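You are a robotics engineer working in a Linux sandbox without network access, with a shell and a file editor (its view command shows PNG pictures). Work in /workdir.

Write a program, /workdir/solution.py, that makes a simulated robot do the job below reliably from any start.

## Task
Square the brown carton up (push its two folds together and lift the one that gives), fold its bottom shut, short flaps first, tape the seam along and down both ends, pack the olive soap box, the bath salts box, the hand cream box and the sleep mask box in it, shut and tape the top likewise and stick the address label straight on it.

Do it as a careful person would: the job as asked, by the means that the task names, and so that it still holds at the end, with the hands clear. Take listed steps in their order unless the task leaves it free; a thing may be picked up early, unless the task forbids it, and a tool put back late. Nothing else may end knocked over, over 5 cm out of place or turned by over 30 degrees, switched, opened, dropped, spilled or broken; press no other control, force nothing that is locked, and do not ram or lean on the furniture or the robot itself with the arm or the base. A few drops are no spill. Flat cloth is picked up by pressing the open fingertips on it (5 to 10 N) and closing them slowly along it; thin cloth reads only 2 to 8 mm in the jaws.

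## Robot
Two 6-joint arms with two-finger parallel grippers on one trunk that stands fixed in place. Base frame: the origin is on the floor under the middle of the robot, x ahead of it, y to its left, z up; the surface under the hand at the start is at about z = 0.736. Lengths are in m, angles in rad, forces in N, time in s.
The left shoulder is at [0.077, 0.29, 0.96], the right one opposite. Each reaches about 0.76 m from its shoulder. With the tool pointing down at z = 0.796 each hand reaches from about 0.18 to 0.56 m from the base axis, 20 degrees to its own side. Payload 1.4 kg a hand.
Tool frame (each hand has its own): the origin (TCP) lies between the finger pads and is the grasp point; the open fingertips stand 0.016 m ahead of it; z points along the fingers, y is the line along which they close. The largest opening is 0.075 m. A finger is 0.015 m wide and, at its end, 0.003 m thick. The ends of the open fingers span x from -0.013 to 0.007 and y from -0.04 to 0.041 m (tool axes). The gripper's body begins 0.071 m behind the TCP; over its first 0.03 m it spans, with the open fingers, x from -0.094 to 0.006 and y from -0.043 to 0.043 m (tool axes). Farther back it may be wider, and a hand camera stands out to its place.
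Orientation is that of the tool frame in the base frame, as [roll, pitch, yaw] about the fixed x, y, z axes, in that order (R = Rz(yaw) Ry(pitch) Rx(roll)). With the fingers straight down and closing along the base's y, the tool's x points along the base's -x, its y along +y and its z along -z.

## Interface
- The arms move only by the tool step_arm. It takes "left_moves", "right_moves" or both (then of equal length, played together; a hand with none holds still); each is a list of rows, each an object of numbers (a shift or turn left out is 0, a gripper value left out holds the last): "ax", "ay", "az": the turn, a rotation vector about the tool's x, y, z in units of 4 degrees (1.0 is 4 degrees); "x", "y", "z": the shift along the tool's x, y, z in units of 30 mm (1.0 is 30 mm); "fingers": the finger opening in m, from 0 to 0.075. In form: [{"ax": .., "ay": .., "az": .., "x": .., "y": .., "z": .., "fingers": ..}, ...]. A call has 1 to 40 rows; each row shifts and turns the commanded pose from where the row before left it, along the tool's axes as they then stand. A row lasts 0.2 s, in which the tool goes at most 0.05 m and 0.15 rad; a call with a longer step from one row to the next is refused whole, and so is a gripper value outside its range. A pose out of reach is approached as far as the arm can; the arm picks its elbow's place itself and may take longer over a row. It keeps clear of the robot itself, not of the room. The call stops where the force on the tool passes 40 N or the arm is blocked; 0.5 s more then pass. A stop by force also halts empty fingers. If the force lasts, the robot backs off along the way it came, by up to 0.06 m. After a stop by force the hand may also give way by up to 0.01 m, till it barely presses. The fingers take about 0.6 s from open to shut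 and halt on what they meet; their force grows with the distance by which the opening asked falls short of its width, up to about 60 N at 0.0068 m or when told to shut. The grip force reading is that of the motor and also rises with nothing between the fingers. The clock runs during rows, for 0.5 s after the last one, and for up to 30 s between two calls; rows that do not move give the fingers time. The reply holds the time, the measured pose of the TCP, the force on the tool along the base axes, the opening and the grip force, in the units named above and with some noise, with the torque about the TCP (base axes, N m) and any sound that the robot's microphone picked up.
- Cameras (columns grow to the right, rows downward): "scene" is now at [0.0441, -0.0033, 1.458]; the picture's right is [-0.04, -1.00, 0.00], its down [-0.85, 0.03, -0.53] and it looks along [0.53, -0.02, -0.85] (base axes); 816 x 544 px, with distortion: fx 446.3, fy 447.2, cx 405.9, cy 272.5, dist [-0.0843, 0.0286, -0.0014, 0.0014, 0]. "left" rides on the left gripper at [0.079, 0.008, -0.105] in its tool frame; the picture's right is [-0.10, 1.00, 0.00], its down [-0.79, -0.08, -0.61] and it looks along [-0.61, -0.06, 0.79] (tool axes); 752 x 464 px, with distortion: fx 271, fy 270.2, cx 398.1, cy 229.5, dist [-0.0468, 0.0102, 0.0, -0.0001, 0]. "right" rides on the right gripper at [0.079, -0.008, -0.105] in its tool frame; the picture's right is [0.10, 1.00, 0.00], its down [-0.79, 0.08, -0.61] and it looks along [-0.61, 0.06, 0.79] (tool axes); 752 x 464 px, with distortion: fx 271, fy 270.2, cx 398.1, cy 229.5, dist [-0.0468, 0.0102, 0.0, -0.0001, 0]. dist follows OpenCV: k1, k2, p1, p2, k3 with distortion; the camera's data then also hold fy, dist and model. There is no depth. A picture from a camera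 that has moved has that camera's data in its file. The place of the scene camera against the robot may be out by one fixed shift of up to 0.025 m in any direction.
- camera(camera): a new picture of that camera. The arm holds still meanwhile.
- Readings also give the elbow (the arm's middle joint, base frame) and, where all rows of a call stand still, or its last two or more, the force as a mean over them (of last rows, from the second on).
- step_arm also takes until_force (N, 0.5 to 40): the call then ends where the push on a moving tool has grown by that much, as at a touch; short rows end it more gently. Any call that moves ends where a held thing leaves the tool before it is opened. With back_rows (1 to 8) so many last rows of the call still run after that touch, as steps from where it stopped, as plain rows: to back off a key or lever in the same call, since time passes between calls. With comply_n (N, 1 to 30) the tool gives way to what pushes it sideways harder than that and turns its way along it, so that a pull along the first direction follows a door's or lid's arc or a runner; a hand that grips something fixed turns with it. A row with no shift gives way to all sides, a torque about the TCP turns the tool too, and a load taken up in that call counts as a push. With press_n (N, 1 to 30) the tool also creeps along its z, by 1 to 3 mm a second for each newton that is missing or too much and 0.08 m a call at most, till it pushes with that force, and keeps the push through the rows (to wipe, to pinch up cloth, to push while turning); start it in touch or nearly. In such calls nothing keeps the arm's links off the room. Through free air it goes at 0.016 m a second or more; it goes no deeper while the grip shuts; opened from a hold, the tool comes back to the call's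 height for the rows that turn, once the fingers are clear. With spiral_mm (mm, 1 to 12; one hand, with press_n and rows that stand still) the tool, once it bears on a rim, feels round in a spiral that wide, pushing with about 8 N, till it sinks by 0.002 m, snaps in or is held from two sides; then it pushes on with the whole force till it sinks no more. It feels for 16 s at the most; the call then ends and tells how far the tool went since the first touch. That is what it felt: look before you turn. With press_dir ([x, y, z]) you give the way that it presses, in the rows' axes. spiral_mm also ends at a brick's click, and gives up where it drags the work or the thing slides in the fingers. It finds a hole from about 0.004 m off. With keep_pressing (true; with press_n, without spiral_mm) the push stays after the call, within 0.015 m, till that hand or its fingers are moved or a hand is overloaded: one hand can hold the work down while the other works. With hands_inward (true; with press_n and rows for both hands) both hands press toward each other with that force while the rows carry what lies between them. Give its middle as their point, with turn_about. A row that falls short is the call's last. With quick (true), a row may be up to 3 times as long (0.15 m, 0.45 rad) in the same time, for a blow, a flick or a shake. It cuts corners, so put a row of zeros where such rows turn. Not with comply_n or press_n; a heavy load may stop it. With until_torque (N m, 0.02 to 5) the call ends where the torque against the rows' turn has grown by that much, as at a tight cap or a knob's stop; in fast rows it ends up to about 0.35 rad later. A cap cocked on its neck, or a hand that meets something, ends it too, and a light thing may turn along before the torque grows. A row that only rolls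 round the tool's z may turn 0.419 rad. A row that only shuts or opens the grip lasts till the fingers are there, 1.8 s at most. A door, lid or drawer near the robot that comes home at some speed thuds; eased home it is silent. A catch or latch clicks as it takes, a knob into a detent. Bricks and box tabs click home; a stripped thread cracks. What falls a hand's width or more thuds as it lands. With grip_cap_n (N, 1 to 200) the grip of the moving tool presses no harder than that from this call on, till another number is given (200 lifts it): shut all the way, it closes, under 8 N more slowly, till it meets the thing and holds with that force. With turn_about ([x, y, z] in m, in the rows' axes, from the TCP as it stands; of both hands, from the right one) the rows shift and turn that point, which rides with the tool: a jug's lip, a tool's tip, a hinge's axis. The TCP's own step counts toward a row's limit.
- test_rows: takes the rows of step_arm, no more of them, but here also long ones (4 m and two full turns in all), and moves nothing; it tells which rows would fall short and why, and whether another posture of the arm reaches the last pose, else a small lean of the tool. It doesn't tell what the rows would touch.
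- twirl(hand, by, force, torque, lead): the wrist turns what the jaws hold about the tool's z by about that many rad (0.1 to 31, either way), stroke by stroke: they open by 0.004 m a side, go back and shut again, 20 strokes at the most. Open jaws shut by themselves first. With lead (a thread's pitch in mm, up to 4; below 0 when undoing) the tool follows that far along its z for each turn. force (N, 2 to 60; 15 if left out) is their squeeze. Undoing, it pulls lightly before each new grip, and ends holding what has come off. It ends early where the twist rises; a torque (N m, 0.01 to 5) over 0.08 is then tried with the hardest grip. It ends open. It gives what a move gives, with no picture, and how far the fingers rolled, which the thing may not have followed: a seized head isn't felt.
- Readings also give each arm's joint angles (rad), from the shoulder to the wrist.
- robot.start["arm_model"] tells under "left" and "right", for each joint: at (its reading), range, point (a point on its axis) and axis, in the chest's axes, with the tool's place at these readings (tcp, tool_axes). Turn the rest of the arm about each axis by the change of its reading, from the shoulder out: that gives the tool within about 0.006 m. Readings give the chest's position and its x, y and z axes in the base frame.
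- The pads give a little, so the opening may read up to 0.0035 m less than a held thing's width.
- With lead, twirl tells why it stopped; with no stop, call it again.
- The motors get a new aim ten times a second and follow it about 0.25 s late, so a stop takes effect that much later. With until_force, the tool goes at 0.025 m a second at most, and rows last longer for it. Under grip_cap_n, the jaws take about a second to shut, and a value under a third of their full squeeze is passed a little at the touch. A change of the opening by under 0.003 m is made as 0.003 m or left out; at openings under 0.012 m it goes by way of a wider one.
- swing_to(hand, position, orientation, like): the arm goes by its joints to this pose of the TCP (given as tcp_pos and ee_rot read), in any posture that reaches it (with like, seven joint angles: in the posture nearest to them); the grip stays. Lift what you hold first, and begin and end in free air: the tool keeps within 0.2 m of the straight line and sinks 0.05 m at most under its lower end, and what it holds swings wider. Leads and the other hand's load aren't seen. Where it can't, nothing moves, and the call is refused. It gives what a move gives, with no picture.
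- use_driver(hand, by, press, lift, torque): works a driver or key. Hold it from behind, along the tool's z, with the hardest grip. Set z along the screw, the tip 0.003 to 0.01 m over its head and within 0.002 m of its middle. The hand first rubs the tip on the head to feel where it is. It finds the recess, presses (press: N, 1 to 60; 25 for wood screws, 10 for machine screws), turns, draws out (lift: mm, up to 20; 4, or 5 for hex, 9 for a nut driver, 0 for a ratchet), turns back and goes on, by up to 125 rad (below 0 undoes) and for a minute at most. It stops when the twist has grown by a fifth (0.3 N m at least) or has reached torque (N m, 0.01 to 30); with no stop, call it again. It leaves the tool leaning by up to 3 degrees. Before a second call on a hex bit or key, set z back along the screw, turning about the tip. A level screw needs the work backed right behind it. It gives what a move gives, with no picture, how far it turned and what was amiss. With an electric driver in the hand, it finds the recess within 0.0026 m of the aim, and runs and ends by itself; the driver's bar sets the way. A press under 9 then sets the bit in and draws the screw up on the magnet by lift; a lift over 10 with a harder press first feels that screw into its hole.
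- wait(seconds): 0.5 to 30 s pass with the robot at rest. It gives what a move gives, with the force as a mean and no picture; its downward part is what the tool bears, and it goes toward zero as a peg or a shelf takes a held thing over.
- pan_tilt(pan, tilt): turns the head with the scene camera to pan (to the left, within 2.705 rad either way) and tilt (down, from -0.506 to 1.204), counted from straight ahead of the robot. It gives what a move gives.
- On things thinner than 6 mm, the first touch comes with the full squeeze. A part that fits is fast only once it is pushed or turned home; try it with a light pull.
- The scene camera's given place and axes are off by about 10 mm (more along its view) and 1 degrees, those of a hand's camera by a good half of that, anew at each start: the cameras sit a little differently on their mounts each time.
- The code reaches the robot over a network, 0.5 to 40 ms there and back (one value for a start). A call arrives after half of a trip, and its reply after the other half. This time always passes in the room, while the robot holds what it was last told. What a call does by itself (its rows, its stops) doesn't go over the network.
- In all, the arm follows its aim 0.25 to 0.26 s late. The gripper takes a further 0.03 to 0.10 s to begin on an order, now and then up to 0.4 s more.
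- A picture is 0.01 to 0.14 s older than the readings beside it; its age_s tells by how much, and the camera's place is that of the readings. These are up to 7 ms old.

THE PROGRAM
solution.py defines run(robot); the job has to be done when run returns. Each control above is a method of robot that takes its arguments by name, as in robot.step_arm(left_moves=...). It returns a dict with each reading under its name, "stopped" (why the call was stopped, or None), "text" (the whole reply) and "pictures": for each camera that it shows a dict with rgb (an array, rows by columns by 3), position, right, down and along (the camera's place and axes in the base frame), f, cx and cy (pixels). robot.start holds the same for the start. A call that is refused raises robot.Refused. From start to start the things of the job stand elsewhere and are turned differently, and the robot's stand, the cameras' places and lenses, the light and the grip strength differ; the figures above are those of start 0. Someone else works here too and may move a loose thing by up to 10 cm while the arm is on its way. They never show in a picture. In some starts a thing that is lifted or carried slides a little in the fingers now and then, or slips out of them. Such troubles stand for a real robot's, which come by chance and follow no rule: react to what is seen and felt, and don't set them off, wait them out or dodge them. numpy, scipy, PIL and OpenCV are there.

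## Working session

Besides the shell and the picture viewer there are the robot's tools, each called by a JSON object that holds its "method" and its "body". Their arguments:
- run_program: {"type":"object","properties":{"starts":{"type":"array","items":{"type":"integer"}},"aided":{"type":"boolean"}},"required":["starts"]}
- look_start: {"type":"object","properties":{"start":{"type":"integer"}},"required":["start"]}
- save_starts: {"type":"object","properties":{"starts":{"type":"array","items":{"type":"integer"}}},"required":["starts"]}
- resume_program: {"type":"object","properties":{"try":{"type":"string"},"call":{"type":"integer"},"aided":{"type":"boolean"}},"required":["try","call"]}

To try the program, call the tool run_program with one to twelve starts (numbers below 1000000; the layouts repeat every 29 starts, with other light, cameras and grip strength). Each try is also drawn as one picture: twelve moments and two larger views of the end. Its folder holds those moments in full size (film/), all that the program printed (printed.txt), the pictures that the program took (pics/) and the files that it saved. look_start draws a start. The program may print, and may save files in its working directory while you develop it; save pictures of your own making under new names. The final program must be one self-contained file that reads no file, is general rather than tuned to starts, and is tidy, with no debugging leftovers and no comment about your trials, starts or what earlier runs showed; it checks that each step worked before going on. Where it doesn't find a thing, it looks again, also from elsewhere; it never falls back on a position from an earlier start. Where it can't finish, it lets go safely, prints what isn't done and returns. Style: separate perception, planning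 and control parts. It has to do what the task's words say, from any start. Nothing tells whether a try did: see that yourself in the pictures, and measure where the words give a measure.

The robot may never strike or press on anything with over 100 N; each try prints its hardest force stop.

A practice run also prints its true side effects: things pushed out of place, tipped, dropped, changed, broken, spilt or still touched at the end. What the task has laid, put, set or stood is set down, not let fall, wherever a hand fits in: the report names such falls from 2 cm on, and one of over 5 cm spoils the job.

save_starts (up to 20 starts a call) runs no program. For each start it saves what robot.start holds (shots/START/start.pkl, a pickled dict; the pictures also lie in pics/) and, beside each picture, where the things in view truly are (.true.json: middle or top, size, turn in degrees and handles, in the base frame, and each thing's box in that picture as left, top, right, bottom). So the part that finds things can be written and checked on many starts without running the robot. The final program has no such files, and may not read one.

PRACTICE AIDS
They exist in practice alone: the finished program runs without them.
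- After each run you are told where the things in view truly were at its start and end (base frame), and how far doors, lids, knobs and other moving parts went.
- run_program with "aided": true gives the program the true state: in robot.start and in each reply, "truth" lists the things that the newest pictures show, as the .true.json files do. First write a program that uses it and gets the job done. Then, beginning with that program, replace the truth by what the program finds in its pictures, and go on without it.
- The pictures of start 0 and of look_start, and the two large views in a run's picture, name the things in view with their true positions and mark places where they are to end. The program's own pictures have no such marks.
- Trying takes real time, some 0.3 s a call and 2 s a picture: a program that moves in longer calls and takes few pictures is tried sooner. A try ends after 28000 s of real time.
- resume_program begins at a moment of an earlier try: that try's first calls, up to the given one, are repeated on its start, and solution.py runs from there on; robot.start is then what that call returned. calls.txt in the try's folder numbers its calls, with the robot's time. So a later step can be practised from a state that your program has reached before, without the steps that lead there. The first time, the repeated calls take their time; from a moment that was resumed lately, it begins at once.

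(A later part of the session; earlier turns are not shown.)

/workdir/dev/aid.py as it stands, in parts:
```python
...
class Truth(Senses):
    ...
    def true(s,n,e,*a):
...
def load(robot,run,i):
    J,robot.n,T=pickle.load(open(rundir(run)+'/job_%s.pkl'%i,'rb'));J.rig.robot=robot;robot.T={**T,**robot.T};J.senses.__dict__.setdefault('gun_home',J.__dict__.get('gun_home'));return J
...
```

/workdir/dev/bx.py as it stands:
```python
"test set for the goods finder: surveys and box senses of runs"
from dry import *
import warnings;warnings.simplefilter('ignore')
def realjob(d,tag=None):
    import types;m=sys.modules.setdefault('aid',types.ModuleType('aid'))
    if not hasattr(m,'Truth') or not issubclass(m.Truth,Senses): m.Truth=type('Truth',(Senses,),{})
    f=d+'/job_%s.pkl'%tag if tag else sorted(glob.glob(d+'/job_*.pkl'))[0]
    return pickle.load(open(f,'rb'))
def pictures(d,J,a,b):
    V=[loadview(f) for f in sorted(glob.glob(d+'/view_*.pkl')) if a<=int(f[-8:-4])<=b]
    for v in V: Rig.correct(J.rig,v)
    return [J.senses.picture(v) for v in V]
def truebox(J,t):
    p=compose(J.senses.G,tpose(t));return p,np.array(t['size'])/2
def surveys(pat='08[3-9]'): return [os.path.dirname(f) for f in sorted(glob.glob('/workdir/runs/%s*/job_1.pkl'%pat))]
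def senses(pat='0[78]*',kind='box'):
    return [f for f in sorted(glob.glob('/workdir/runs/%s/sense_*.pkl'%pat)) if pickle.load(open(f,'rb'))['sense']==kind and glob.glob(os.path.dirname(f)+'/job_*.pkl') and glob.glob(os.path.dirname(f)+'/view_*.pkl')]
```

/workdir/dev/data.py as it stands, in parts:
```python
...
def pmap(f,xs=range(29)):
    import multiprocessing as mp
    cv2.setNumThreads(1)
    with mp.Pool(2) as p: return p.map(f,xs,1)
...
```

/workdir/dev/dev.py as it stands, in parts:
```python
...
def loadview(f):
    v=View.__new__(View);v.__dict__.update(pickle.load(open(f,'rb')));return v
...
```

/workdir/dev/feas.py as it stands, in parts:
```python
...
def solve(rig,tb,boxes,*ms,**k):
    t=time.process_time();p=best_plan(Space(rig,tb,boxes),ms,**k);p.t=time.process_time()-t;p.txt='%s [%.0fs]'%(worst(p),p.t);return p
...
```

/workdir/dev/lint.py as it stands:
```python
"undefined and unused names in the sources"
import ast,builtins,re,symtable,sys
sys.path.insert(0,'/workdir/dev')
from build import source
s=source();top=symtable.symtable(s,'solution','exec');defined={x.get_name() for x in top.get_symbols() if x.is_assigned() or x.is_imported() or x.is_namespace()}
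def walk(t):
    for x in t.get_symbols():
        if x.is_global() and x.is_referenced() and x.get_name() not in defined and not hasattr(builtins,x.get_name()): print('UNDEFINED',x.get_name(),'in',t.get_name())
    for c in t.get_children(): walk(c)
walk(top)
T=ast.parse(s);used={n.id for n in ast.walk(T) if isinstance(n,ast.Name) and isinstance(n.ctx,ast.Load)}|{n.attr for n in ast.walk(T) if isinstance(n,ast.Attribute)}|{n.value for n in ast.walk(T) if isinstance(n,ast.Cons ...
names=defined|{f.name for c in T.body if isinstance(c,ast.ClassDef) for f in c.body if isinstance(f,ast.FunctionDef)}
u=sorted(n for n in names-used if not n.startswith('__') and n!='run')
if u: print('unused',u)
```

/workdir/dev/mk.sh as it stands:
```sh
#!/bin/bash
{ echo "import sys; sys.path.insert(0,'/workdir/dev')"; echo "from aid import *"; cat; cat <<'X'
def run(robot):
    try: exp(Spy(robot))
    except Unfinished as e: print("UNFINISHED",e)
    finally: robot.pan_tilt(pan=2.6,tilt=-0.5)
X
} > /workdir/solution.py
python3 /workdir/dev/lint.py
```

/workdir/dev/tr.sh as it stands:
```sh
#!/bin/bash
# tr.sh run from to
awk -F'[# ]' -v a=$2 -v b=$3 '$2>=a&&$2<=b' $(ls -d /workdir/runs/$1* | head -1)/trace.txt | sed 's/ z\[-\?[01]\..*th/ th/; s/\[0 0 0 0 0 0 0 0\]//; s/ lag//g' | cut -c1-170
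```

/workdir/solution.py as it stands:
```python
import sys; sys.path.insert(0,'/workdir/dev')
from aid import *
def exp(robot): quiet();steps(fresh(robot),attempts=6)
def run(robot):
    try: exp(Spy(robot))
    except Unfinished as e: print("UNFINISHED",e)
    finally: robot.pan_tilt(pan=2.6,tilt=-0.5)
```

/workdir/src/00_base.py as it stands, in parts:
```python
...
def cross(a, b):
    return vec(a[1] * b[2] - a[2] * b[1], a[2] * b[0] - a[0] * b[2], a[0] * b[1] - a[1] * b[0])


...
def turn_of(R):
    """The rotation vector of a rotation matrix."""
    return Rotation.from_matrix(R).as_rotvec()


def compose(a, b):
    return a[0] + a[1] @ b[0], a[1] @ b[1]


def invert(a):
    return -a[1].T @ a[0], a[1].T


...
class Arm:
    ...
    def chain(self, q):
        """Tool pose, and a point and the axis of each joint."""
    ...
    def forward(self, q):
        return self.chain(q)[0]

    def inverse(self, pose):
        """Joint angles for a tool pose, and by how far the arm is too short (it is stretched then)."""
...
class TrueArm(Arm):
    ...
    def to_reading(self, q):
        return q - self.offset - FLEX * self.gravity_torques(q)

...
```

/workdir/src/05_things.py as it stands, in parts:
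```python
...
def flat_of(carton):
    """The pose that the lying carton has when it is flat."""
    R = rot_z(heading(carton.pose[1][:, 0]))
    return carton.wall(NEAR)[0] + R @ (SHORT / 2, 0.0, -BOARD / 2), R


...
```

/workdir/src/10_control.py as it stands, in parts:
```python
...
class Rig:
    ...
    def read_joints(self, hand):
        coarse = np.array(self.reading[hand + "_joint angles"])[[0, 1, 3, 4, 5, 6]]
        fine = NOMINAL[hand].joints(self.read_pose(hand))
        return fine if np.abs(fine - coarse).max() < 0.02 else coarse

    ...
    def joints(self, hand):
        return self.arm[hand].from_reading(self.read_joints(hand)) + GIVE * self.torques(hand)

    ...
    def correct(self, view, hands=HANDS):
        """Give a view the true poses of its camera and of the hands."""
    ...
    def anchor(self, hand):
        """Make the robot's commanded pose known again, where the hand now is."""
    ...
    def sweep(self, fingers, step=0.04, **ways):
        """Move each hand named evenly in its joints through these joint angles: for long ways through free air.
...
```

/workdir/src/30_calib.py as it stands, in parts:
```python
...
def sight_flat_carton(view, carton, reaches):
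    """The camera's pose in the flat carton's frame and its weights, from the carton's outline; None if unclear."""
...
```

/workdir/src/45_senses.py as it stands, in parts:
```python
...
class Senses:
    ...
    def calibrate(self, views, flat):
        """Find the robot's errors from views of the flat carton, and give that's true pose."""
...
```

```bash
cd /workdir && bash dev/mk.sh <<'E'
def exp(robot):
    rig=Rig(robot)
    for h in HANDS: rig.anchor(h)
    rig.sweep(dict.fromkeys(HANDS,0.0),left=[rig.arm['left'].joints(ASIDE['left'])])
    h='right'
    def to(q):
        try: rig.sweep({},right=[vec(*q)])
        except Unfinished as e: print(e)
        r=rig.reading
        print(np.round(q,2),np.round(rig.read_joints(h)-NOMINAL[h].joints(rig.sent[h]),3),r['right_ft_force'],r['right_moment'])
    to((-0.15,0.1,2.0,-0.8,0.72,0.06))
    for q2,q3 in ((0.1,2.4),(0.1,2.87),(0.4,2.87),(0.6,2.87)):
        for q4 in (-1.25,-1.35,-1.45,-1.52,-1.3):
            to((-0.15,q2,q3,q4,0.72,0.06))
    to((-0.15,0.1,2.4,-1.3,0.72,0.06))
    for q4 in (1.3,1.45,1.52):
        to((-0.15,0.1,1.2,q4,1.5,0.06))
E
```

```text
(no output)
```

{"method": "run_program", "body": {"starts": [111], "aided": true}}

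```text
start 111: the program ran to its end; ended at 37 s after 29 calls; force stops 0; side effects: none; picture: runs/102_start111/film.png
truly, at the start (base frame, m): brown carton middle [0.478, -0.053, 0.74], turned -90.0 degrees; olive soap box middle [0.36, 0.19, 0.752], turned -108.0 degrees; brown carton inside top [0.433, -0.053, 0.821], turned -90.0 degrees; bath salts box middle [0.41, 0.337, 0.757], turned -178.0 degrees; hand cream box middle [0.483, 0.135, 0.752], turned -180.0 degrees; sleep mask box middle [0.51, 0.289, 0.75], turned -109.0 degrees; address label middle [0.593, 0.156, 0.813], turned -90.0 degrees; twine spool middle [0.459, 0.407, 0.784], turned -90.0 degrees; brown carton left bottom flap middle [0.39, -0.023, 0.746], turned to 0.0 degrees (shut 90.0, open 0.0); brown carton front bottom flap middle [0.386, -0.053, 0.74], turned to 0.0 degrees (shut 90.0, open 0.0); brown carton back bottom flap middle [0.386, -0.213, 0.749], turned to 0.0 degrees (shut 90.0, open 0.0); label feeder middle [0.619, 0.156, 0.775], turned -90.0 degrees; brown carton left wall middle [0.478, -0.023, 0.746], turned to 2.0 degrees (shut 90.0, open 0.0); brown carton back wall middle [0.477, -0.213, 0.749], turned to 178.0 degrees (shut 90.0, open 0.0); brown carton left top flap middle [0.565, -0.024, 0.746], turned to 0.0 degrees (shut 90.0, open 0.0); toilet roll middle [0.679, 0.396, 0.786], turned 90.0 degrees
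truly, at the end (base frame, m): brown carton middle [0.478, -0.053, 0.74], turned -90.0 degrees; olive soap box middle [0.36, 0.19, 0.752], turned -108.0 degrees; brown carton inside top [0.433, -0.053, 0.821], turned -90.0 degrees; bath salts box middle [0.41, 0.337, 0.757], turned -178.0 degrees; hand cream box middle [0.483, 0.135, 0.752], turned -180.0 degrees; sleep mask box middle [0.51, 0.289, 0.75], turned -109.0 degrees; address label middle [0.593, 0.156, 0.813], turned -90.0 degrees; twine spool middle [0.459, 0.407, 0.784], turned -90.0 degrees; brown carton back bottom flap middle [0.386, -0.213, 0.749], turned to 0.0 degrees (shut 90.0, open 0.0); red tape gun middle [0.5, -0.436, 0.767], turned 5.0 degrees; brown carton back wall middle [0.477, -0.213, 0.749], turned to 178.0 degrees (shut 90.0, open 0.0); brown carton back top flap middle [0.569, -0.214, 0.749], turned to 0.0 degrees (shut 90.0, open 0.0)
truly, parts that move: brown carton left bottom flap turns from 90 (shut) to 0 (open) degrees: 0 at the start, 0 to 0 on the way, 0 at the end; brown carton front bottom flap turns from 90 (shut) to 0 (open) degrees: 0 at the start, 0 to 0 on the way, 0 at the end; brown carton back bottom flap turns from 90 (shut) to 0 (open) degrees: 0 at the start, 0 to 0 on the way, 0 at the end; brown carton left wall turns from 90 (shut) to 0 (open) degrees: 2 at the start, 2 to 2 on the way, 2 at the end; brown carton back wall turns from 90 (shut) to 0 (open) degrees: 178 at the start, 178 to 178 on the way, 178 at the end; brown carton left top flap turns from 90 (shut) to 0 (open) degrees: 0 at the start, 0 to 0 on the way, 0 at the end; brown carton front top flap turns from 90 (shut) to 0 (open) degrees: 0 at the start, 0 to 0 on the way, 0 at the end; brown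 carton back top flap turns from 90 (shut) to 0 (open) degrees: 0 at the start, 0 to 0 on the way, 0 at the end
8, -0.01]
[-0.15  0.1   2.4  -1.52  0.72  0.06] [ 0.001 -0.002  0.001  0.124 -0.003  0.   ] [1.1, 0.8, 2.0] [0.05, 0.38, -0.03]
[-0.15  0.1   2.4  -1.3   0.72  0.06] [ 0.001 -0.002 -0.001 -0.025  0.003  0.007] [0.4, -0.1, 0.2] [-0.02, -0.02, -0.02]
[-0.15  0.1   2.87 -1.25  0.72  0.06] [-0.001  0.004 -0.007 -0.005 -0.     0.009] [0.8, 1.1, 0.0] [0.03, 0.02, -0.02]
[-0.15  0.1   2.87 -1.35  0.72  0.06] [-0.002 -0.002 -0.003  0.002 -0.001  0.003] [0.1, 0.6, 1.9] [0.04, 0.05, -0.03]
[-0.15  0.1   2.87 -1.45  0.72  0.06] [-0.004  0.005 -0.001  0.056 -0.004  0.   ] [1.0, 0.5, 1.1] [0.06, 0.22, 0.0]
[-0.15  0.1   2.87 -1.52  0.72  0.06] [-0.002 -0.003  0.     0.115 -0.003 -0.005] [1.4, 0.4, 0.3] [0.03, 0.28, -0.01]
[-0.15  0.1   2.87 -1.3   0.72  0.06] [-0.004 -0.008 -0.    -0.004 -0.005  0.004] [1.1, 0.9, -0.6] [0.01, -0.04, -0.04]
[-0.15  0.4   2.87 -1.25  0.72  0.06] [ 0.001 -0.015  0.006  0.014  0.002  0.007] [0.4, -0.9, 2.0] [0.02, 0.1, 0.0]
[-0.15  0.4   2.87 -1.35  0.72  0.06] [ 0.002 -0.006  0.007  0.022  0.004  0.002] [0.3, -0.8, 2.3] [0.05, 0.19, 0.01]
[-0.15  0.4   2.87 -1.45  0.72  0.06] [ 0.002 -0.005  0.007  0.119  0.005 -0.001] [1.0, -1.4, 0.0] [0.09, 0.34, 0.01]
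[-0.15  0.4   2.87 -1.52  0.72  0.06] [ 0.002 -0.009  0.008  0.186  0.006 -0.002] [1.4, -2.0, 3.2] [0.07, 0.59, 0.02]
[-0.15  0.4   2.87 -1.3   0.72  0.06] [ 0.001 -0.004  0.006 -0.004 -0.001  0.001] [0.6, -0.7, -0.8] [0.0, 0.02, 0.02]
[-0.15  0.6   2.87 -1.25  0.72  0.06] [ 0.    -0.014  0.008  0.005  0.001  0.01 ] [-0.3, -0.6, 2.3] [0.06, 0.03, 0.0]
[-0.15  0.6   2.87 -1.35  0.72  0.06] [-0.003 -0.01   0.005  0.06  -0.001  0.002] [-0.6, -0.1, -1.0] [0.03, 0.1, -0.02]
[-0.15  0.6   2.87 -1.45  0.72  0.06] [-0.004 -0.002  0.004  0.164 -0.003 -0.002] [1.8, -1.5, 5.4] [0.06, 0.64, -0.05]
[-0.15  0.6   2.87 -1.52  0.72  0.06] [-0.002 -0.001  0.004  0.223 -0.001 -0.004] [3.0, -2.3, 2.1] [0.15, 0.7, 0.01]
[-0.15  0.6   2.87 -1.3   0.72  0.06] [-0.001 -0.002  0.004 -0.004 -0.001  0.002] [0.0, -0.6, 2.5] [0.03, 0.03, 0.0]
[-0.15  0.1   2.4  -1.3   0.72  0.06] [ 0.001  0.009  0.008 -0.001 -0.006 -0.008] [0.0, -0.7, -1.6] [-0.03, -0.05, -0.03]
[-0.15  0.1   1.2   1.3   1.5   0.06] [ 0.005  0.     0.006 -0.005 -0.007  0.006] [-2.3, 0.7, -4.2] [0.05, -0.04, -0.04]
[-0.15  0.1   1.2   1.45  1.5   0.06] [ 0.003  0.     0.001 -0.001 -0.003  0.008] [-1.8, 0.8, -4.6] [0.0, -0.04, 0.0]
[-0.15  0.1   1.2   1.52  1.5   0.06] [ 0.006 -0.004  0.006 -0.013 -0.002  0.011] [2.7, -1.2, 2.8] [-0.01, -0.01, -0.01]
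```

```bash
cd /workdir && cat > tmp/q2.py <<'E'
import sys;sys.path.insert(0,'dev')
from bx import *
def trace(d):
    f=open(d+'/trace.pkl','rb');out=[]
    try:
        while 1: out.append(pickle.load(f))
    except EOFError: return out
rows=[]
for d in sorted(glob.glob('runs/096*')+glob.glob('runs/098*')+glob.glob('runs/101*')):
    try: J=realjob(d,'1')[0]
    except Exception as e: continue
    for r in trace(d):
        if r['n']<55: continue
        for h in HANDS:
            arm=J.rig.arm[h];N=NOMINAL[h]
            rows.append((d[5:],r['n'],r['where'],h,np.r_[N.inverse(r['aim'][h])],np.r_[N.inverse(r['pose'][h])],arm.offset,arm.shoulder-N.shoulder,norm(r['aim'][h][0]-r['pose'][h][0])))
A=np.array([r[4] for r in rows]);P=np.array([r[5] for r in rows]);S=np.array([r[7] for r in rows])
print('shift sd',np.round(S.std(0),3),'max',np.round(np.abs(S).max(0),3))
print('aim',np.round(A.min(0),3),np.round(A.max(0),3));print('pose',np.round(P.min(0),3),np.round(P.max(0),3))
for j,s in ((3,-1),(3,1),(2,1),(4,-1),(5,-1),(5,1),(6,1)):
    print('joint',j+1,s);seen=set()
    for i in np.argsort(-s*A[:,j]):
        r=rows[i]
        if (r[0],r[3]) in seen: continue
        seen.add((r[0],r[3]))
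        print('  ',r[0],r[1],r[2],r[3][0],'aim %.3f is %.3f lag %.0f'%(r[4][j],r[5][j],r[8]*1000))
        if len(seen)>(8 if j in(3,6) else 2): break
E
python3 tmp/q2.py; cat src/55_rehearse.py
```

```text
shift sd [0.012 0.005 0.002] max [0.032 0.012 0.008]
aim [-1.322 -0.661  0.24  -1.693  0.068 -2.08  -0.426] [1.409 1.599 3.033 1.74  2.567 2.056 0.016]
pose [-1.324 -0.665  0.24  -1.575  0.073 -2.072 -0.428] [1.408 1.574 3.041 1.732 2.561 2.058 0.016]
joint 4 -1
   101_start111 352 roll_over:556 r aim -1.693 is -1.459 lag 44
   096_start82 549 fold_flaps:325 r aim -1.621 is -1.456 lag 3
   101_start110 553 fold_flaps:328 r aim -1.604 is -1.546 lag 2
   098_start100 305 roll_over:536 l aim -1.570 is -1.573 lag 2
   101_start104 604 fold_flaps:328 r aim -1.556 is -1.525 lag 1
   098_start89 322 roll_over:539 r aim -1.549 is -1.530 lag 4
   096_start80 535 fold_flaps:325 r aim -1.548 is -1.506 lag 4
   096_start69 710 lay_label:725 l aim -1.535 is -1.566 lag 6
   098_start98 658 lay_label:768 l aim -1.527 is -1.511 lag 1
joint 4 1
   096_start86 83 pick_box:589 r aim 1.740 is 1.725 lag 3
   101_start105 536 pick_box:640 r aim 1.724 is 1.675 lag 2
   096_start73 252 fold_flaps:325 l aim 1.708 is 1.657 lag 7
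   101_start102 586 pick_box:640 r aim 1.693 is 1.693 lag 3
   098_start99 485 pick_box:623 r aim 1.665 is 1.652 lag 4
   096_start73 508 pick_box:581 r aim 1.661 is 1.611 lag 8
   098_start95 94 open_up:134 r aim 1.660 is 1.659 lag 4
   096_start88 325 roll_over:502 l aim 1.616 is 1.588 lag 2
   098_start96 254 fold_flaps:325 l aim 1.609 is 1.572 lag 5
joint 3 1
   101_start111 421 roll_over:556 r aim 3.033 is 3.026 lag 26
   096_start81 394 roll_over:497 r aim 2.965 is 2.971 lag 4
   096_start82 311 roll_over:496 r aim 2.957 is 2.965 lag 18
joint 5 -1
   096_start82 549 fold_flaps:325 l aim 0.068 is 0.073 lag 12
   096_start73 252 fold_flaps:325 l aim 0.072 is 0.093 lag 7
   101_start111 188 fold_flaps:328 l aim 0.076 is 0.096 lag 6
joint 6 -1
   098_start89 738 show_label:741 l aim -2.080 is -2.067 lag 2
   101_start107 342 pick_box:646 l aim -2.052 is -2.052 lag 1
   096_start84 530 fold_flaps:304 r aim -2.044 is -2.043 lag 1
joint 6 1
   098_start98 123 take_gun:362 r aim 2.056 is 2.058 lag 1
   098_start100 330 pick_box:629 l aim 2.051 is 2.048 lag 3
   098_start97 476 pick_box:628 l aim 2.045 is 2.041 lag 2
joint 7 1
   101_start105 593 pick_box:645 r aim 0.016 is 0.014 lag 8
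   098_start99 507 put_back:797 r aim 0.015 is 0.013 lag 24
   101_start102 593 pick_box:646 r aim 0.013 is 0.016 lag 14
   096_start70 579 pick_box:587 l aim 0.009 is 0.008 lag 8
   096_start86 82 pick_box:587 r aim 0.008 is 0.009 lag 3
   096_start73 132 pick_box:587 r aim 0.007 is 0.006 lag 6
   096_start70 429 pick_box:581 r aim 0.005 is 0.003 lag 6
   096_start73 252 fold_flaps:325 l aim 0.005 is 0.003 lag 7
   096_start82 549 fold_flaps:325 l aim 0.001 is 0.003 lag 12


# ======================================================================================
# Planning: rehearsing a manoeuvre to find its free choices
# ======================================================================================
# A manoeuvre is a function of an actor, `do`. It is played many times on a Rehearsal, which only notes how much room
# the arms have, and then once on a Performance, which moves the robot.

WATCH = {"left": (vec(0.42, 0.21, 1.22), tool(-52, 66, 72)), "right": (vec(0.34, -0.51, 1.05), tool(30, 64, 204))}
ROOMY, TIGHT, HOPELESS = 0.012, 0.004, -0.035     # the room that is aimed at, that which will do, and that which is given up


class Actor:
    """What a manoeuvre tells about its circumstances, and the choices that were made for it."""

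    def __init__(self, chosen):
        self.chosen, self.asked, self.stage, self.work = chosen, Counter(), 0, []

    def key(self, bounds):
        self.asked[bounds, self.stage] += 1
        return bounds + (self.asked[bounds, self.stage], self.stage)

    def choose(self, low, usual, high):
        """A number that the planner may pick."""
        return self.chosen.get(self.key((low, usual, high)), usual)

    def among(self, boxes):
        """Name the boxes of the work: the fingertips and loads may touch them, and the hands come close."""
        self.work = list(boxes)

    def ahead(self, manoeuvre, *arguments):
        """Name a manoeuvre that is to follow, and must be left room."""

    def mind(self, *eases):
        """Name further distances that must be kept above 0."""

    def fit_in(self, pose, balls, feet=()):
        """Name a pose of the work in which its balls must be clear of the things and its feet on the table."""


class Rehearsal(Actor):
    """Plays a manoeuvre in the mind. `seen` holds what its first looks showed; what came before them is done with."""

    def __init__(self, space, chosen, seen, memory):
        super().__init__(chosen)
        self.space, self.seen, self.memory = space, list(seen), memory
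        self.free, self.eases, self.own_count = [], [], None
        self.poses, self.widths, self.loads = dict(space.poses), dict(space.widths), dict(space.load)
        self.among([])

    def key(self, bounds):
        key = super().key(bounds)
        self.free += [key] * (not self.seen)
        return key

    def among(self, boxes):
        self.work = stacked(list(boxes) or TRUNK)
        self.work_key = hash(b"".join(part.tobytes() for part in self.work))

    def see(self, sense, expected, *details):
        return self.seen.pop(0) if self.seen else expected

    def ahead(self, manoeuvre, *arguments):
        self.own_count, self.stage = self.own_count or len(self.eases), self.stage + 1
        self.rest(*HANDS)
        manoeuvre(self, *arguments)

    def room(self, hand, pose):
        """The room of an arm at a pose in several respects, and its posture there."""
        width, load, push = self.widths[hand], self.loads[hand], push_of(pose)
        key = hand, width, self.work_key, hash(b"".join(part.tobytes() for part in (*pose, load.balls)))
        if key not in self.memory:
            arm, held = self.space.arm[hand], len(load.balls)
            q, short = arm.inverse(pose)
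            (centres, radii), told = posture = self.space.posture(hand, q, width, load, push)
            q = q + arm.strain(q, load, push) if push.any() else q
            allowed = np.full(len(radii), ROOMY - TIGHT)
            allowed[:held + 2 * len(FINGER_BALLS)] = [ROOMY] * held + 2 * [1.0 if z > -0.02 else ROOMY for z in FINGER_BALLS[:, 2]]
            gaps = (self.space.clearance(centres, radii), self.space.guard_room(hand, *told),
                    (centres[:, 2] - radii + allowed).min() - self.space.table.height, (box_gaps(self.work, centres) - radii + allowed).min())
            self.memory[key] = np.append(0.1 * arm.margins(q, short), gaps), posture
        return self.memory[key]

    def reach(self, poses, parts=1):
        """Note the least room on the way to some poses, tried at so many points."""
        eases = []
        for part in range(0 if self.seen else parts, 0, -1):
            now = {hand: pose if part == parts else blend(self.poses[hand], pose, part / parts) for hand, pose in poses.items()}
            rooms = {hand: self.room(hand, pose) for hand, pose in {**self.poses, **now}.items()}
            eases.append(np.concatenate([rooms[hand][0] for hand in poses] + [[arms_apart(rooms["left"][1], rooms["right"][1])]]))
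        self.eases += [np.min(eases, 0)] if eases else []
        self.poses.update(poses)

    def mind(self, *eases):
        self.eases += [] if self.seen else [vec(*eases)]

    def fit_in(self, pose, balls, feet=()):
        pose = above(pose, self.space.table.height + 0.02 - pose[0][2]) if len(feet) else pose
        self.mind(self.space.clearance(place(pose, balls[:, :3]), balls[:, 3], sideways=len(feet) > 0),
                  *self.space.table.inset(place(pose, np.reshape(feet, (-1, 3)))))

    def travel(self, fingers=None, **poses):
        for hand, pose in poses.items():
            self.widths[hand] = self.widths[hand] if fingers is None else fingers
            self.reach({hand: pose})

    def rest(self, *hands):
        for hand in hands:
            self.poses[hand], self.widths[hand] = WATCH[hand], 0.0

    def move(self, step, fingers=None, hold=0, steer=(), settle=(), within=0.0, **ways):
        self.widths.update(fingers or {})
        ways = {hand: way if isinstance(way, list) else [way] for hand, way in ways.items()}
        for leg in range(max(map(len, ways.values()))):
            poses = {hand: way[min(leg, len(way) - 1)] for hand, way in ways.items()}
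            self.reach(poses, 1 + int(max(norm(pose[0] - self.poses[hand][0]) for hand, pose in poses.items()) / 0.055))

    def grip(self, **openings):
        self.move(0.0, openings, **{hand: self.poses[hand] for hand in openings})

    def take(self, hand, thickness, load=Load(), most=200):
        self.widths[hand], self.loads[hand] = thickness, load

    def bear(self, hand, load):
        self.loads[hand] = load

    def withdraw(self, hand, way):
        self.move(0.0, **{hand: way})

    def release(self, hand, by):
        self.loads[hand] = Load()
        self.grip(**{hand: min(self.widths[hand] + by, OPEN)})


class Plan:
    """A manoeuvre with the choices that give it the most room."""

    def __init__(self, space, manoeuvre, chosen=()):
        self.space, self.manoeuvre, self.chosen, self.seen, self.memory = space, manoeuvre, dict(chosen), [], {}

    def within(self, space):
        """The same plan among other things."""
        return Plan(space, self.manoeuvre, self.chosen)

    def hints(self):
        """The choices as the manoeuvre that follows asks for them."""
        return {**self.chosen, **{(*key[:-1], key[-1] - 1): value for key, value in self.chosen.items() if key[-1]}}

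    def rehearse(self, chosen=()):
        rehearsal = Rehearsal(self.space, {**self.chosen, **dict(chosen)}, self.seen, self.memory)
        self.manoeuvre(rehearsal)
        return rehearsal

    def ease(self, with_following=True):
        """The least room in what is left to do; below 0 it fails."""
        rehearsal = self.rehearse()
        return min((eases.min() for eases in rehearsal.eases[:None if with_following else rehearsal.own_count]), default=ROOMY)

    def improve(self, attempt=0, rounds=25):
        """Improve the choices that are still open: from those so far; in later attempts after a leap in one, or in all at random."""
        keys = self.rehearse().free
        if not keys:
            return
        low, usual, high = np.array(keys)[:, :3].T

        def shortfalls(z):
            x = low + (z - 1) * (high - low)
            rehearsal = self.rehearse(zip(keys, x))
            eases, own = np.concatenate(rehearsal.eases), sum(map(len, rehearsal.eases[:rehearsal.own_count]))
            lacks = (np.maximum(ROOMY - eases, 0) + 4 * np.maximum(TIGHT - eases, 0)) / ROOMY
            return np.r_[lacks[:own], 3 * np.arcsinh(lacks[own:] / 3), (x - usual) / (high - low)]

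        now = 1 + np.clip((vec(*(self.chosen.get(key, key[1]) for key in keys)) - low) / (high - low), 0.01, 0.99)
        start, before = np.clip(now + np.random.default_rng(attempt).normal(0, 0.25 * min(attempt, 1), len(keys)), 1.01, 1.99), shortfalls(now)
        if attempt % 2:
            leaps = [np.where(one, end, now) for one in np.eye(len(keys)) for end in (1.1, 1.9)]
            start = min(leaps, key=lambda z: shortfalls(z) ** 2 @ np.where(before > 1, 1, 0.05))
        fit = least_squares(shortfalls, start, bounds=(1, 2), diff_step=0.003, ftol=0.01, xtol=0.001, max_nfev=rounds)
        if 2 * fit.cost < before @ before:
            self.chosen.update(zip(keys, low + (fit.x - 1) * (high - low)))
        self.memory.clear()


def best_plan(space, manoeuvres, attempts=1, wanted=TIGHT, hints=()):
    """The plan for one of some manoeuvres that has room enough, else for that with the most. Hints are earlier choices."""
    plans = [max((Plan(space, manoeuvre, chosen) for chosen in ({}, hints)), key=lambda plan: min(plan.ease(), wanted)) for manoeuvre in manoeuvres]
    if not plans:
        raise Unfinished("there is no room for it")
    for attempt, plan in itertools.product(range(attempts), sorted(plans, key=lambda plan: -min(plan.ease(), -ROOMY))):
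        if (HOPELESS if attempt else -np.inf) < plan.ease() < ROOMY:
            plan.improve(attempt)
        if plan.ease() > wanted:
            return plan
    return max(plans, key=Plan.ease)
```

```bash
cd /workdir && cat src/30_calib.py | sed -n '/^def calibrate/,$p'; cat > tmp/q4.py <<'E'
import sys;sys.path.insert(0,'dev')
from bx import *
def trace(d):
    f=open(d+'/trace.pkl','rb');out=[]
    try:
        while 1: out.append(pickle.load(f))
    except EOFError: return out
for d,h,ns in (('101_start111','right',(311,317,348,352)),('096_start82','right',(311,549)),('101_start105','right',(536,592,593)),('098_start99','right',(485,507)),('101_start102','right',(586,593)),('096_start86','right',(83,)),('098_start100','left',(305,))):
    d='runs/'+d;J=realjob(d,'1')[0];arm=J.rig.arm[h];G=J.senses.G
    print(d,'G',np.round(G[0]*1000),np.round(deg(turn_of(G[1])),1),'shift',np.round((arm.shoulder-NOMINAL[h].shoulder)*1000),'off',np.round(arm.offset,3))
    for r in trace(d):
        if r['n'] in ns:
            p=r['pose'][h];print('  ',r['n'],np.round(np.r_[NOMINAL[h].inverse(compose(invert(G),p))],3),'read',np.round(arm.to_reading(arm.joints(p)),2))
E
python3 tmp/q4.py
```

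```text
def calibrate(rig, carton, sightings, tips):
    """Fit the robot's errors and the flat carton's pose to sightings of the carton and of the fingertips."""
    per_arm = np.r_[rad([0.4, 0.4, 0.4, 2.5, 2.0, 2.5]), 0.003, 0.005, 0.002, 0.005, 0.005, 0.007, rad([0.5] * 3)]
    spread = np.r_[per_arm, per_arm, [0.012] * 3, rad([1.2] * 3), 0.03, 0.03, 0.02, 0.1]

    def adopt(x):
        for hand, errors in zip(HANDS, (x[:15], x[15:30])):
            arm, home = TrueArm(hand, offset=errors[:6]), rig.home[hand]
            at_home = NOMINAL[hand].forward(home)[0] - arm.forward(arm.from_reading(home))[0]
            rig.arm[hand], rig.mount[hand] = TrueArm(hand, at_home + errors[6:9], errors[:6]), errors[9:]
        rig.mount["scene"] = x[30:36]
        return carton[0] + x[36:39], rot_z(x[39]) @ carton[1]

    def misses(z):
        frame = invert(adopt(z * spread))
        parts = [z]
        for view, (seen, weights) in sightings:
            rig.correct(view, [] if view.name == "scene" else [view.name])
            p, R = compose(frame, view.pose)
            parts.append(weights @ np.r_[p - seen[0], turn_of(R @ seen[1].T)])
        for view, pixels in tips:
            rig.correct(view, [] if view.name == "scene" else [view.name])
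            parts.append((view.project(place(view.hands[view.name], fingertip_model(view.widths[view.name]))) - pixels).ravel() / 1.2)
        return np.concatenate(parts)

    fit = least_squares(misses, np.zeros(len(spread)), loss="soft_l1", f_scale=1.5, max_nfev=15)
    return adopt(fit.x * spread), np.sqrt(np.mean(fit.fun[len(spread):] ** 2))
runs/101_start111 G [  2. -11.   1.] [ 0.   0.  -0.4] shift [-32. -12.   4.] off [-0.    -0.015  0.003 -0.148  0.023  0.003]
   311 [-0.284  0.6    2.991 -1.546  0.606 -0.016 -0.415] read [-0.25  0.61  2.86 -1.32  0.62  0.02]
   317 [-0.17   0.641  2.993 -1.552  0.716  0.046 -0.416] read [-0.15  0.64  2.86 -1.29  0.72  0.06]
   348 [-0.278  0.609  3.043 -1.531  0.632 -0.01  -0.428] read [-0.24  0.61  2.92 -1.3   0.65  0.03]
   352 [-0.143  0.667  3.035 -1.56   0.755  0.067 -0.426] read [-0.12  0.64  2.91 -1.28  0.75  0.08]
runs/096_start82 G [ 4. -6. -0.] [ 0.   0.  -0.4] shift [-30.  -8.   4.] off [-0.001 -0.019  0.01  -0.153  0.021  0.008]
   311 [-0.274  0.616  2.98  -1.531  0.57  -0.036 -0.413] read [-0.24  0.64  2.85 -1.31  0.59 -0.01]
   549 [-0.52   0.789  2.661 -1.501  0.373  1.404 -0.334] read [-0.47  0.84  2.54 -1.33  0.4   1.45]
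runs/101_start105 G [-1.  1.  1.] [0.  0.  0.1] shift [16.  5. -3.] off [ 0.004 -0.016 -0.002  0.063  0.021 -0.013]
   536 [ 0.546  1.339  0.36   1.664  1.357  0.615 -0.001] read [0.55 1.14 0.74 1.42 1.33 0.64]
   592 [0.607 1.484 0.24  1.602 1.45  0.447 0.012] read [0.62 1.37 0.45 1.44 1.43 0.47]
   593 [0.6   1.5   0.24  1.555 1.45  0.486 0.014] read [0.61 1.42 0.39 1.42 1.43 0.51]
runs/098_start99 G [ 2.  4. -1.] [0.  0.  0.2] shift [18.  0. -4.] off [ 0.002 -0.014 -0.001  0.063 -0.016  0.079]
   485 [0.538 1.405 0.24  1.656 1.398 0.883 0.002] read [0.56 1.22 0.59 1.42 1.41 0.83]
   507 [0.515 1.442 0.24  1.585 1.398 0.857 0.009] read [0.54 1.35 0.41 1.44 1.41 0.8 ]
runs/101_start102 G [-2.  8. -1.] [ 0.   0.  -0.1] shift [16.  6. -2.] off [-0.008 -0.016  0.007  0.057 -0.019  0.008]
   586 [ 0.555  1.358  0.305  1.665  1.368  0.878 -0.   ] read [0.58 1.15 0.71 1.4  1.38 0.89]
   593 [0.521 1.506 0.24  1.545 1.368 0.834 0.015] read [0.55 1.47 0.3  1.45 1.38 0.85]
runs/096_start86 G [-3.  5.  2.] [ 0.   0.  -0.2] shift [16.  8. -2.] off [-0.004 -0.016  0.002  0.067  0.023  0.023]
   83 [ 0.623  1.389  0.24   1.725  1.251 -1.943  0.003] read [ 0.64  1.16  0.68  1.44  1.22 -1.95]
runs/098_start100 G [-0.  2.  1.] [ 0.   0.  -0.2] shift [-16.  -1.   3.] off [ 0.003 -0.008 -0.003 -0.062  0.029  0.009]
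   305 [ 0.415  0.664  2.757 -1.578  1.02   0.065 -0.357] read [ 0.38  0.67  2.7  -1.47  0.95  0.04]
```

```bash
cd /workdir && grep -B7 -A6 "Trouble" runs/101_start105/log.txt | cut -c1-220; bash dev/tr.sh 101_start105 575 606 | sed 's/ C\[.*//'; echo; grep -B5 -A5 "out of reach" runs/101_start102/log.txt | cut -c1-220;  grep -B4 -A5 "no room" runs/101_start104/log.txt | cut -c1-220
```

```text
tape shares [1.0, 1.0, 1.0]
== step 3 at call 314 t 580 cpu 96
> #314 lay_down (0.42 -0.14 -93) 
> #334 set_upright (0.43 -0.20 -95) 
== step 4 at call 354 t 664 cpu 110
> #354 move_box (0.41 0.01 -13) 
#359 box d[53 60 0] r[0 0 0] FAILED
Trouble with packing the olive soap box: the olive soap box is not where it was.
> #407 move_box (0.41 0.01 -13) 
> #432 pack (-0.05 0.04 0) 
#436 box d[7 1 0] r[0 0 0] ERR d[8 1 0] r[0 0 -1]
== step 5 at call 458 t 828 cpu 134
> #458 move_box (0.39 -0.02 -17) 
> #482 pack (0.04 0.05 180) 
--
> #534 pack (-0.05 -0.02 0) 
#539 box d[8 1 0] r[0 0 -1] ERR d[8 1 1] r[0 0 -1]
== step 7 at call 560 t 990 cpu 149
> #560 move_box (0.39 -0.01 9) 
> #584 pack (0.05 -0.02 180) 
#589 box d[11 0 0] r[0 0 0] ERR d[12 -1 0] r[0 0 -1]
  #593 stopped in row 4 (right hand): the force on the tool passed its limit at 58 N (the readings are from after the stop); the commanded pose is now the measured one
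Trouble with packing the sleep mask box: an arm was stopped: stopped in row 4 (right hand): the force on the tool passed its limit at 58 N (the readings are from after the stop); the commanded pose is now the measured on
> #612 pack (0.05 -0.02 180) 
#617 box d[13 -1 0] r[0 0 -1] ERR d[12 -3 0] r[0 0 -2]
== step 8 at call 639 t 1118 cpu 173
> #639 tuck (0.43 -0.20 -96) 
> #661 fold (0.45 -0.17 -53) 
> #701 tape (0.45 -0.18 -54) 
#575 put_box:664 l[0 0 -2] P[0 0 0] w54.4
#576 put_box:664 l[-1 3 -2] P[0 0 0] w54.4
#577 put_box:665 l[-1 2 0] P[0 0 0] w54.4
#578 put_box:666 l[-3 2 -4] P[0 0 0] w54.1
#579 put_box:667 l[-4 4 -6] P[-1 0 0] w63.1
#580 put_box:669 l[-1 4 -3] P[0 0 1] w63.1
#581 rest:37 l[-2 2 1] P[2 -1 -1] w0.0
#584 find box d[7 5 0] r[0 0 -1] ERR d[0 -1 0] r[0 0 -1]
#585 pick_box:640 r[-5 -1 -3] P[1 -1 4] w75.0
#586 pick_box:640 r[4 0 -3] P[0 -1 4] w75.0
#587 pick_box:640 r[2 3 -2] P[0 -1 5] w75.0
#589 box d[11 0 0] r[0 0 0] ERR d[12 -1 0] r[0 0 -1]
#590 pick_box:644 r[13 8 -17] P[-1 -1 5] w75.0
#591 pick_box:644 r[0 1 -27] P[1 -1 9] w75.0
#592 pick_box:644 r[2 1 -28] P[0 -1 7] w75.0
#593 pick_box:645 r[7 5 1] P[-4 -2 -4] w74.8
#596 perform:157 l[0 0 0] P[0 0 0] w0.0 r[0 1 -1] P[0 0 1] w74.8
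#597 perform:157 r[0 1 -1] P[0 0 1] w74.8
#598 back_off:815 r[0 1 -1] P[0 0 1] w74.8
#599 rest:37 l[0 -1 0] P[0 0 0] w0.0
#600 rest:37 r[0 2 -3] P[-2 0 1] w0.0
#603 find carton d[0 0 0] r[0 0 0] th91 up[0 0 0 0] lo[88 90 89 90] ERR d[0 0 -2] r[-1 0 0] th1 up[-1 -1 -1 0] lo[-2 0 -1 0] ag0.77
#606 find gun d[0 0 0] r[0 0 0] ERR d[-2 -1 0] r[0 0 0]

> #359 set_upright (0.44 -0.20 -94) 
== step 4 at call 379 t 709 cpu 127
> #379 move_box (0.43 -0.01 -19) 
> #402 pack (-0.04 0.05 0) 
#407 box d[7 4 0] r[0 0 1] ERR d[8 4 -1] r[0 0 -1]
Trouble with packing the olive soap box: the work has moved out of reach.
> #433 pack (-0.04 0.05 0) 
== step 5 at call 462 t 826 cpu 145
> #462 move_box (0.42 -0.02 -23) 
> #486 pack (0.04 0.05 180) 
== step 6 at call 511 t 914 cpu 157
== step 1 at call 54 t 112 cpu 25
> #54 move_box (0.34 0.25 -143) 
> #78 shift_flat (0.39 -0.19 -87) -38 shift_flat:70 fit, -38 lift_and_shear:151 l.self
Trouble with squaring the carton up: the arms have no room for it.
> #99 shift_flat (0.41 -0.30 -90) 
> #125 move_gun (0.27 -0.64 19) 
> #140 open_up (0.42 -0.30 -95) 
> #169 stand_up (0.35 -0.19 -92) 
== step 2 at call 208 t 424 cpu 155
```

```bash
cd /workdir && cat dev/data.py tmp/hm.py; sed -n '/def calibrate/,/def sights/p' src/45_senses.py; sed -n '1,/^def calibrate/p' src/30_calib.py | grep -n "^def \|\"\"\"" 
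```

```text
from dev import *
def sdir(s): return os.path.dirname(sorted(glob.glob('/workdir/runs/0[56][901]_start%d/snap_seen.pkl'%s))[-1])
def raw(s):
    d=sdir(s);rig,f,n,T=pickle.load(open(d+'/snap_seen.pkl','rb'));V=[loadview(x) for x in sorted(glob.glob(d+'/view_*.pkl'))];return rig,f,V,T
def cal(s):
    "calibrated rig, flat pose, views, truth"
    rig,f,V,T=raw(s);rig.arm,rig.mount,f=pickle.load(open('/workdir/tmp/cal%d.pkl'%s,'rb'))
    for v in V: rig.correct(v)
    for h in HANDS: rig.aim[h]=rig.pose(h)
    return rig,f,V,T
def pmap(f,xs=range(29)):
    import multiprocessing as mp
    cv2.setNumThreads(1)
    with mp.Pool(2) as p: return p.map(f,xs,1)
CORN=np.array(list(itertools.product((-1,1),repeat=3)),float)
def pics(s):
    rig,f,V,T=cal(s);p=Picture(V[-1],plan_grid(.01,.736)[25:55,50:130].reshape(-1,3));tb=Table(p,f[0][2])
    return rig,f,[Picture(v,tb.bare) for v in V],T,tb
def gauge(f,T):
    "maps true poses into the calibrated frame"
    c=true_carton(T);return compose(f,invert((vec(*c.pose[0][:2],true_flat(T)[0][2]),rot_z(heading(c.pose[1][:,0])))))
import sys,time; sys.path.insert(0,'/workdir/dev')
from data import *
def one(s):
    rig,f,P,T,tb=pics(s);B={n:find_goods(n,P,tb) for n in GOODS};g=find_gun(P,tb);l=find_label(P,tb)
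    K=list(B.values())+within_frame(g,GUN_BOXES)+within_frame(l,[FEEDER])+[(l,LABEL_HALF)];tb.carve(P,K[:-1]+[(f,FLAT_HALF),(l,LABEL_HALF+.03*UP)]+within_frame(g,[GUN_ROOM]));near=lambda n,r:tb.heights[norm((tb.cells-T[n]['centre'])[...,:2],axis=-1)<r];print(s,near('twine spool',.015).min(),near('twine spool',.06).max(),near('note pad',.06).max(),near('red tape gun',.13).max(),end=' | ',flush=True)
    pickle.dump((rig,f,B,g,l,tb,{p.view.name:p.base for p in P}),open('/workdir/tmp/world%d.pkl'%s,'wb'))
    h=tb.heights;im=cv2.applyColorMap(np.uint8(np.clip(h*12,0,255)),cv2.COLORMAP_JET);im[h==0]=200;im[(h==0)&(tb.inset(tb.cells)>0)]=255
    z=2.2;im=cv2.resize(im,None,fx=z,fy=z,interpolation=cv2.INTER_NEAREST);px=lambda p:np.int32(((p-tb.cells[0,0])[:,1::-1]*100+.5)*z)
    for b in K+[(f,FLAT_HALF)]: cv2.polylines(im,[cv2.convexHull(px(corners(b)))],True,(0,0,0))
    cv2.drawMarker(im,tuple(px(np.array([[.42,-.16,0]]))[0]),(0,0,255),0,9)
    return im[::-1,::-1][10:-10,35:-25].copy()
mont(pmap(one),'/workdir/tmp/m0.png',5,1,list(range(29)))
    def calibrate(self, views, flat):
        """Find the robot's errors from views of the flat carton, and give that's true pose."""
        own = [[view for view in views if view.name == hand] for hand in HANDS]
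        tips = [(mine[0], pixels) for mine, pixels in zip(own, map(find_fingertips, own)) if pixels is not None]
        for reaches in ((50, 50, 35, 20, 10, 5, 3, 3), (10, 5, 3, 3)):
            sightings = [pair for pair in ((view, sight_flat_carton(view, flat, reaches)) for view in views) if pair[1]]
            if min(sum(view.name == hand for view, _ in sightings) for hand in HANDS) < 4:
                raise Unfinished("the hands' cameras do not see the flat carton")
            flat, misfit = calibrate(self.rig, flat, sightings, tips)
            for view in views:
                self.rig.correct(view)
        self.rig.aim = {hand: self.rig.pose(hand) for hand in HANDS}
        if misfit > 6:
            raise Unfinished("the views of the flat carton do not agree")
        return flat
7:def nudged(pose, x):
8:    """A pose shifted by x[:3] and turned on the spot by x[3:]."""
12:def flat_outline():
13:    """Points on the outline of the flat carton's upper face and in its slits, their normals, and which are slits."""
33:def across(view, points, along, pose=None):
34:    """Pixels of points on lines, and the unit normals of those lines in the picture."""
41:def sight_flat_carton(view, carton, reaches):
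42:    """The camera's pose in the flat carton's frame and its weights, from the carton's outline; None if unclear."""
88:def fingertip_model(width):
92:def likeness(colours, colour, hue=0.09, light=0.35):
93:    """1 where log colours are like a colour, falling to 0; differences in brightness count less."""
100:def find_fingertips(views):
101:    """Pixels of the two open fingertips, from pictures of one hand camera with changing backgrounds."""
121:def calibrate(rig, carton, sightings, tips):
```

```bash
cd /workdir && cat dev/bx.py; cat > tmp/k1.py <<'E'
import sys;sys.path.insert(0,'dev')
from bx import *
def one(d):
    J,n,T=pickle.load(open(d+'/job_1.pkl','rb'))
    V=[loadview(x) for x in sorted(glob.glob(d+'/view_*.pkl')) if int(x[-8:-4])<=n]
    for v in V: J.rig.correct(v)
    flat=flat_of(J.carton)
    own=[[v for v in V if v.name==h] for h in HANDS]
    tips=[(m[0],p) for m,p in zip(own,map(find_fingertips,own)) if p is not None]
    S=[p for p in ((v,sight_flat_carton(v,flat,(10,5,3,3))) for v in V) if p[1]]
    for v in V: v.rgb=None;v.truth=None
    return d,J.rig,flat,S,tips,compose(invert(J.senses.G),flat)
D=sorted(glob.glob('runs/096*')+glob.glob('runs/098*')+glob.glob('runs/101*'))
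pickle.dump(pmap(one,D),open('tmp/k1.pkl','wb'))
E
time python3 tmp/k1.py
```

```text
"test set for the goods finder: surveys and box senses of runs"
from dry import *
import warnings;warnings.simplefilter('ignore')
def realjob(d,tag=None):
    import types;m=sys.modules.setdefault('aid',types.ModuleType('aid'))
    if not hasattr(m,'Truth') or not issubclass(m.Truth,Senses): m.Truth=type('Truth',(Senses,),{})
    f=d+'/job_%s.pkl'%tag if tag else sorted(glob.glob(d+'/job_*.pkl'))[0]
    return pickle.load(open(f,'rb'))
def pictures(d,J,a,b):
    V=[loadview(f) for f in sorted(glob.glob(d+'/view_*.pkl')) if a<=int(f[-8:-4])<=b]
    for v in V: Rig.correct(J.rig,v)
    return [J.senses.picture(v) for v in V]
def truebox(J,t):
    p=compose(J.senses.G,tpose(t));return p,np.array(t['size'])/2
def surveys(pat='08[3-9]'): return [os.path.dirname(f) for f in sorted(glob.glob('/workdir/runs/%s*/job_1.pkl'%pat))]
def senses(pat='0[78]*',kind='box'):
    return [f for f in sorted(glob.glob('/workdir/runs/%s/sense_*.pkl'%pat)) if pickle.load(open(f,'rb'))['sense']==kind and glob.glob(os.path.dirname(f)+'/job_*.pkl') and glob.glob(os.path.dirname(f)+'/view_*.pkl')]
real	0m32.220s
user	0m44.651s
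sys	0m9.863s
```

```bash
cd /workdir && cat > tmp/k2.py <<'E'
import sys;sys.path.insert(0,'dev')
from bx import *
DATA=pickle.load(open('tmp/k1.pkl','rb'))
Old=sol.TrueArm
def make(lam,w,its=1):
    class A(Old):
        def __init__(s,hand,shift=(0,0,0.),offset=(0.,)*6):
            Old.__init__(s,hand,(0,0,0.),offset);s.shift=np.array(shift,float)
        def from_reading(s,q):
            q=Old.from_reading(s,q)
            if not s.shift.any(): return q
            p0=s.forward(q);e=np.r_[s.shift,0,0,0]
            for k in range(its):
                pose,pts,ax=s.chain(q)
                if k: e=np.r_[p0[0]+s.shift-pose[0],w*turn_of(p0[1]@pose[1].T)]
                Jm=np.vstack([cross(ax.T,(pose[0]-pts).T),w*ax.T])
                q=q+Jm.T@np.linalg.solve(Jm@Jm.T+lam**2*np.eye(6),e)
            return q
    return A
def one(a):
    i,m=a;d,rig,flat,S,tips,true=DATA[i]
    sol.TrueArm=Old if m is None else make(*m)
    f,mis=sol.calibrate(rig,flat,S,tips)
    return mis,norm((f[0]-true[0])[:2])*1000,max(abs(rig.arm[h].offset[3]) for h in HANDS)
if __name__=='__main__':
    big=[i for i,x in enumerate(DATA) if max(norm(x[1].arm[h].shoulder-NOMINAL[h].shoulder) for h in HANDS)>.019]
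    print([DATA[i][0][14:] for i in big])
    for m in eval(sys.argv[1]):
        R=np.array(pmap(one,[(i,m) for i in big]));print(m,'mis %.3f gauge %.1f'%(R[:,0].mean(),R[:,1].mean()),np.round(R[:,0],1),flush=True)
E
time python3 tmp/k2.py "[None,(.002,1),(.02,1),(.03,1),(.05,1),(.05,.3),(.03,.1),(.05,0),(.1,1)]"
```

```text
['70', '82', '95', '98', '111']
None mis 1.348 gauge 8.2 [1.2 1.8 1.2 1.3 1.3]
(0.002, 1) mis 1.331 gauge 7.8 [1.1 1.8 1.2 1.3 1.3]
(0.02, 1) mis 1.327 gauge 7.6 [1.1 1.8 1.2 1.3 1.3]
(0.03, 1) mis 1.341 gauge 7.4 [1.1 1.9 1.2 1.3 1.3]
(0.05, 1) mis 1.374 gauge 6.5 [1.1 2.1 1.2 1.2 1.2]
(0.05, 0.3) mis 1.320 gauge 5.7 [1.1 1.7 1.2 1.2 1.3]
(0.03, 0.1) mis 1.377 gauge 7.6 [1.2 1.7 1.3 1.3 1.4]
(0.05, 0) mis 1.442 gauge 23.1 [1.1 2.3 1.2 1.3 1.2]
(0.1, 1) mis 1.348 gauge 8.8 [1.1 1.8 1.3 1.2 1.3]
real	1m34.481s
user	2m38.558s
sys	0m0.318s
```

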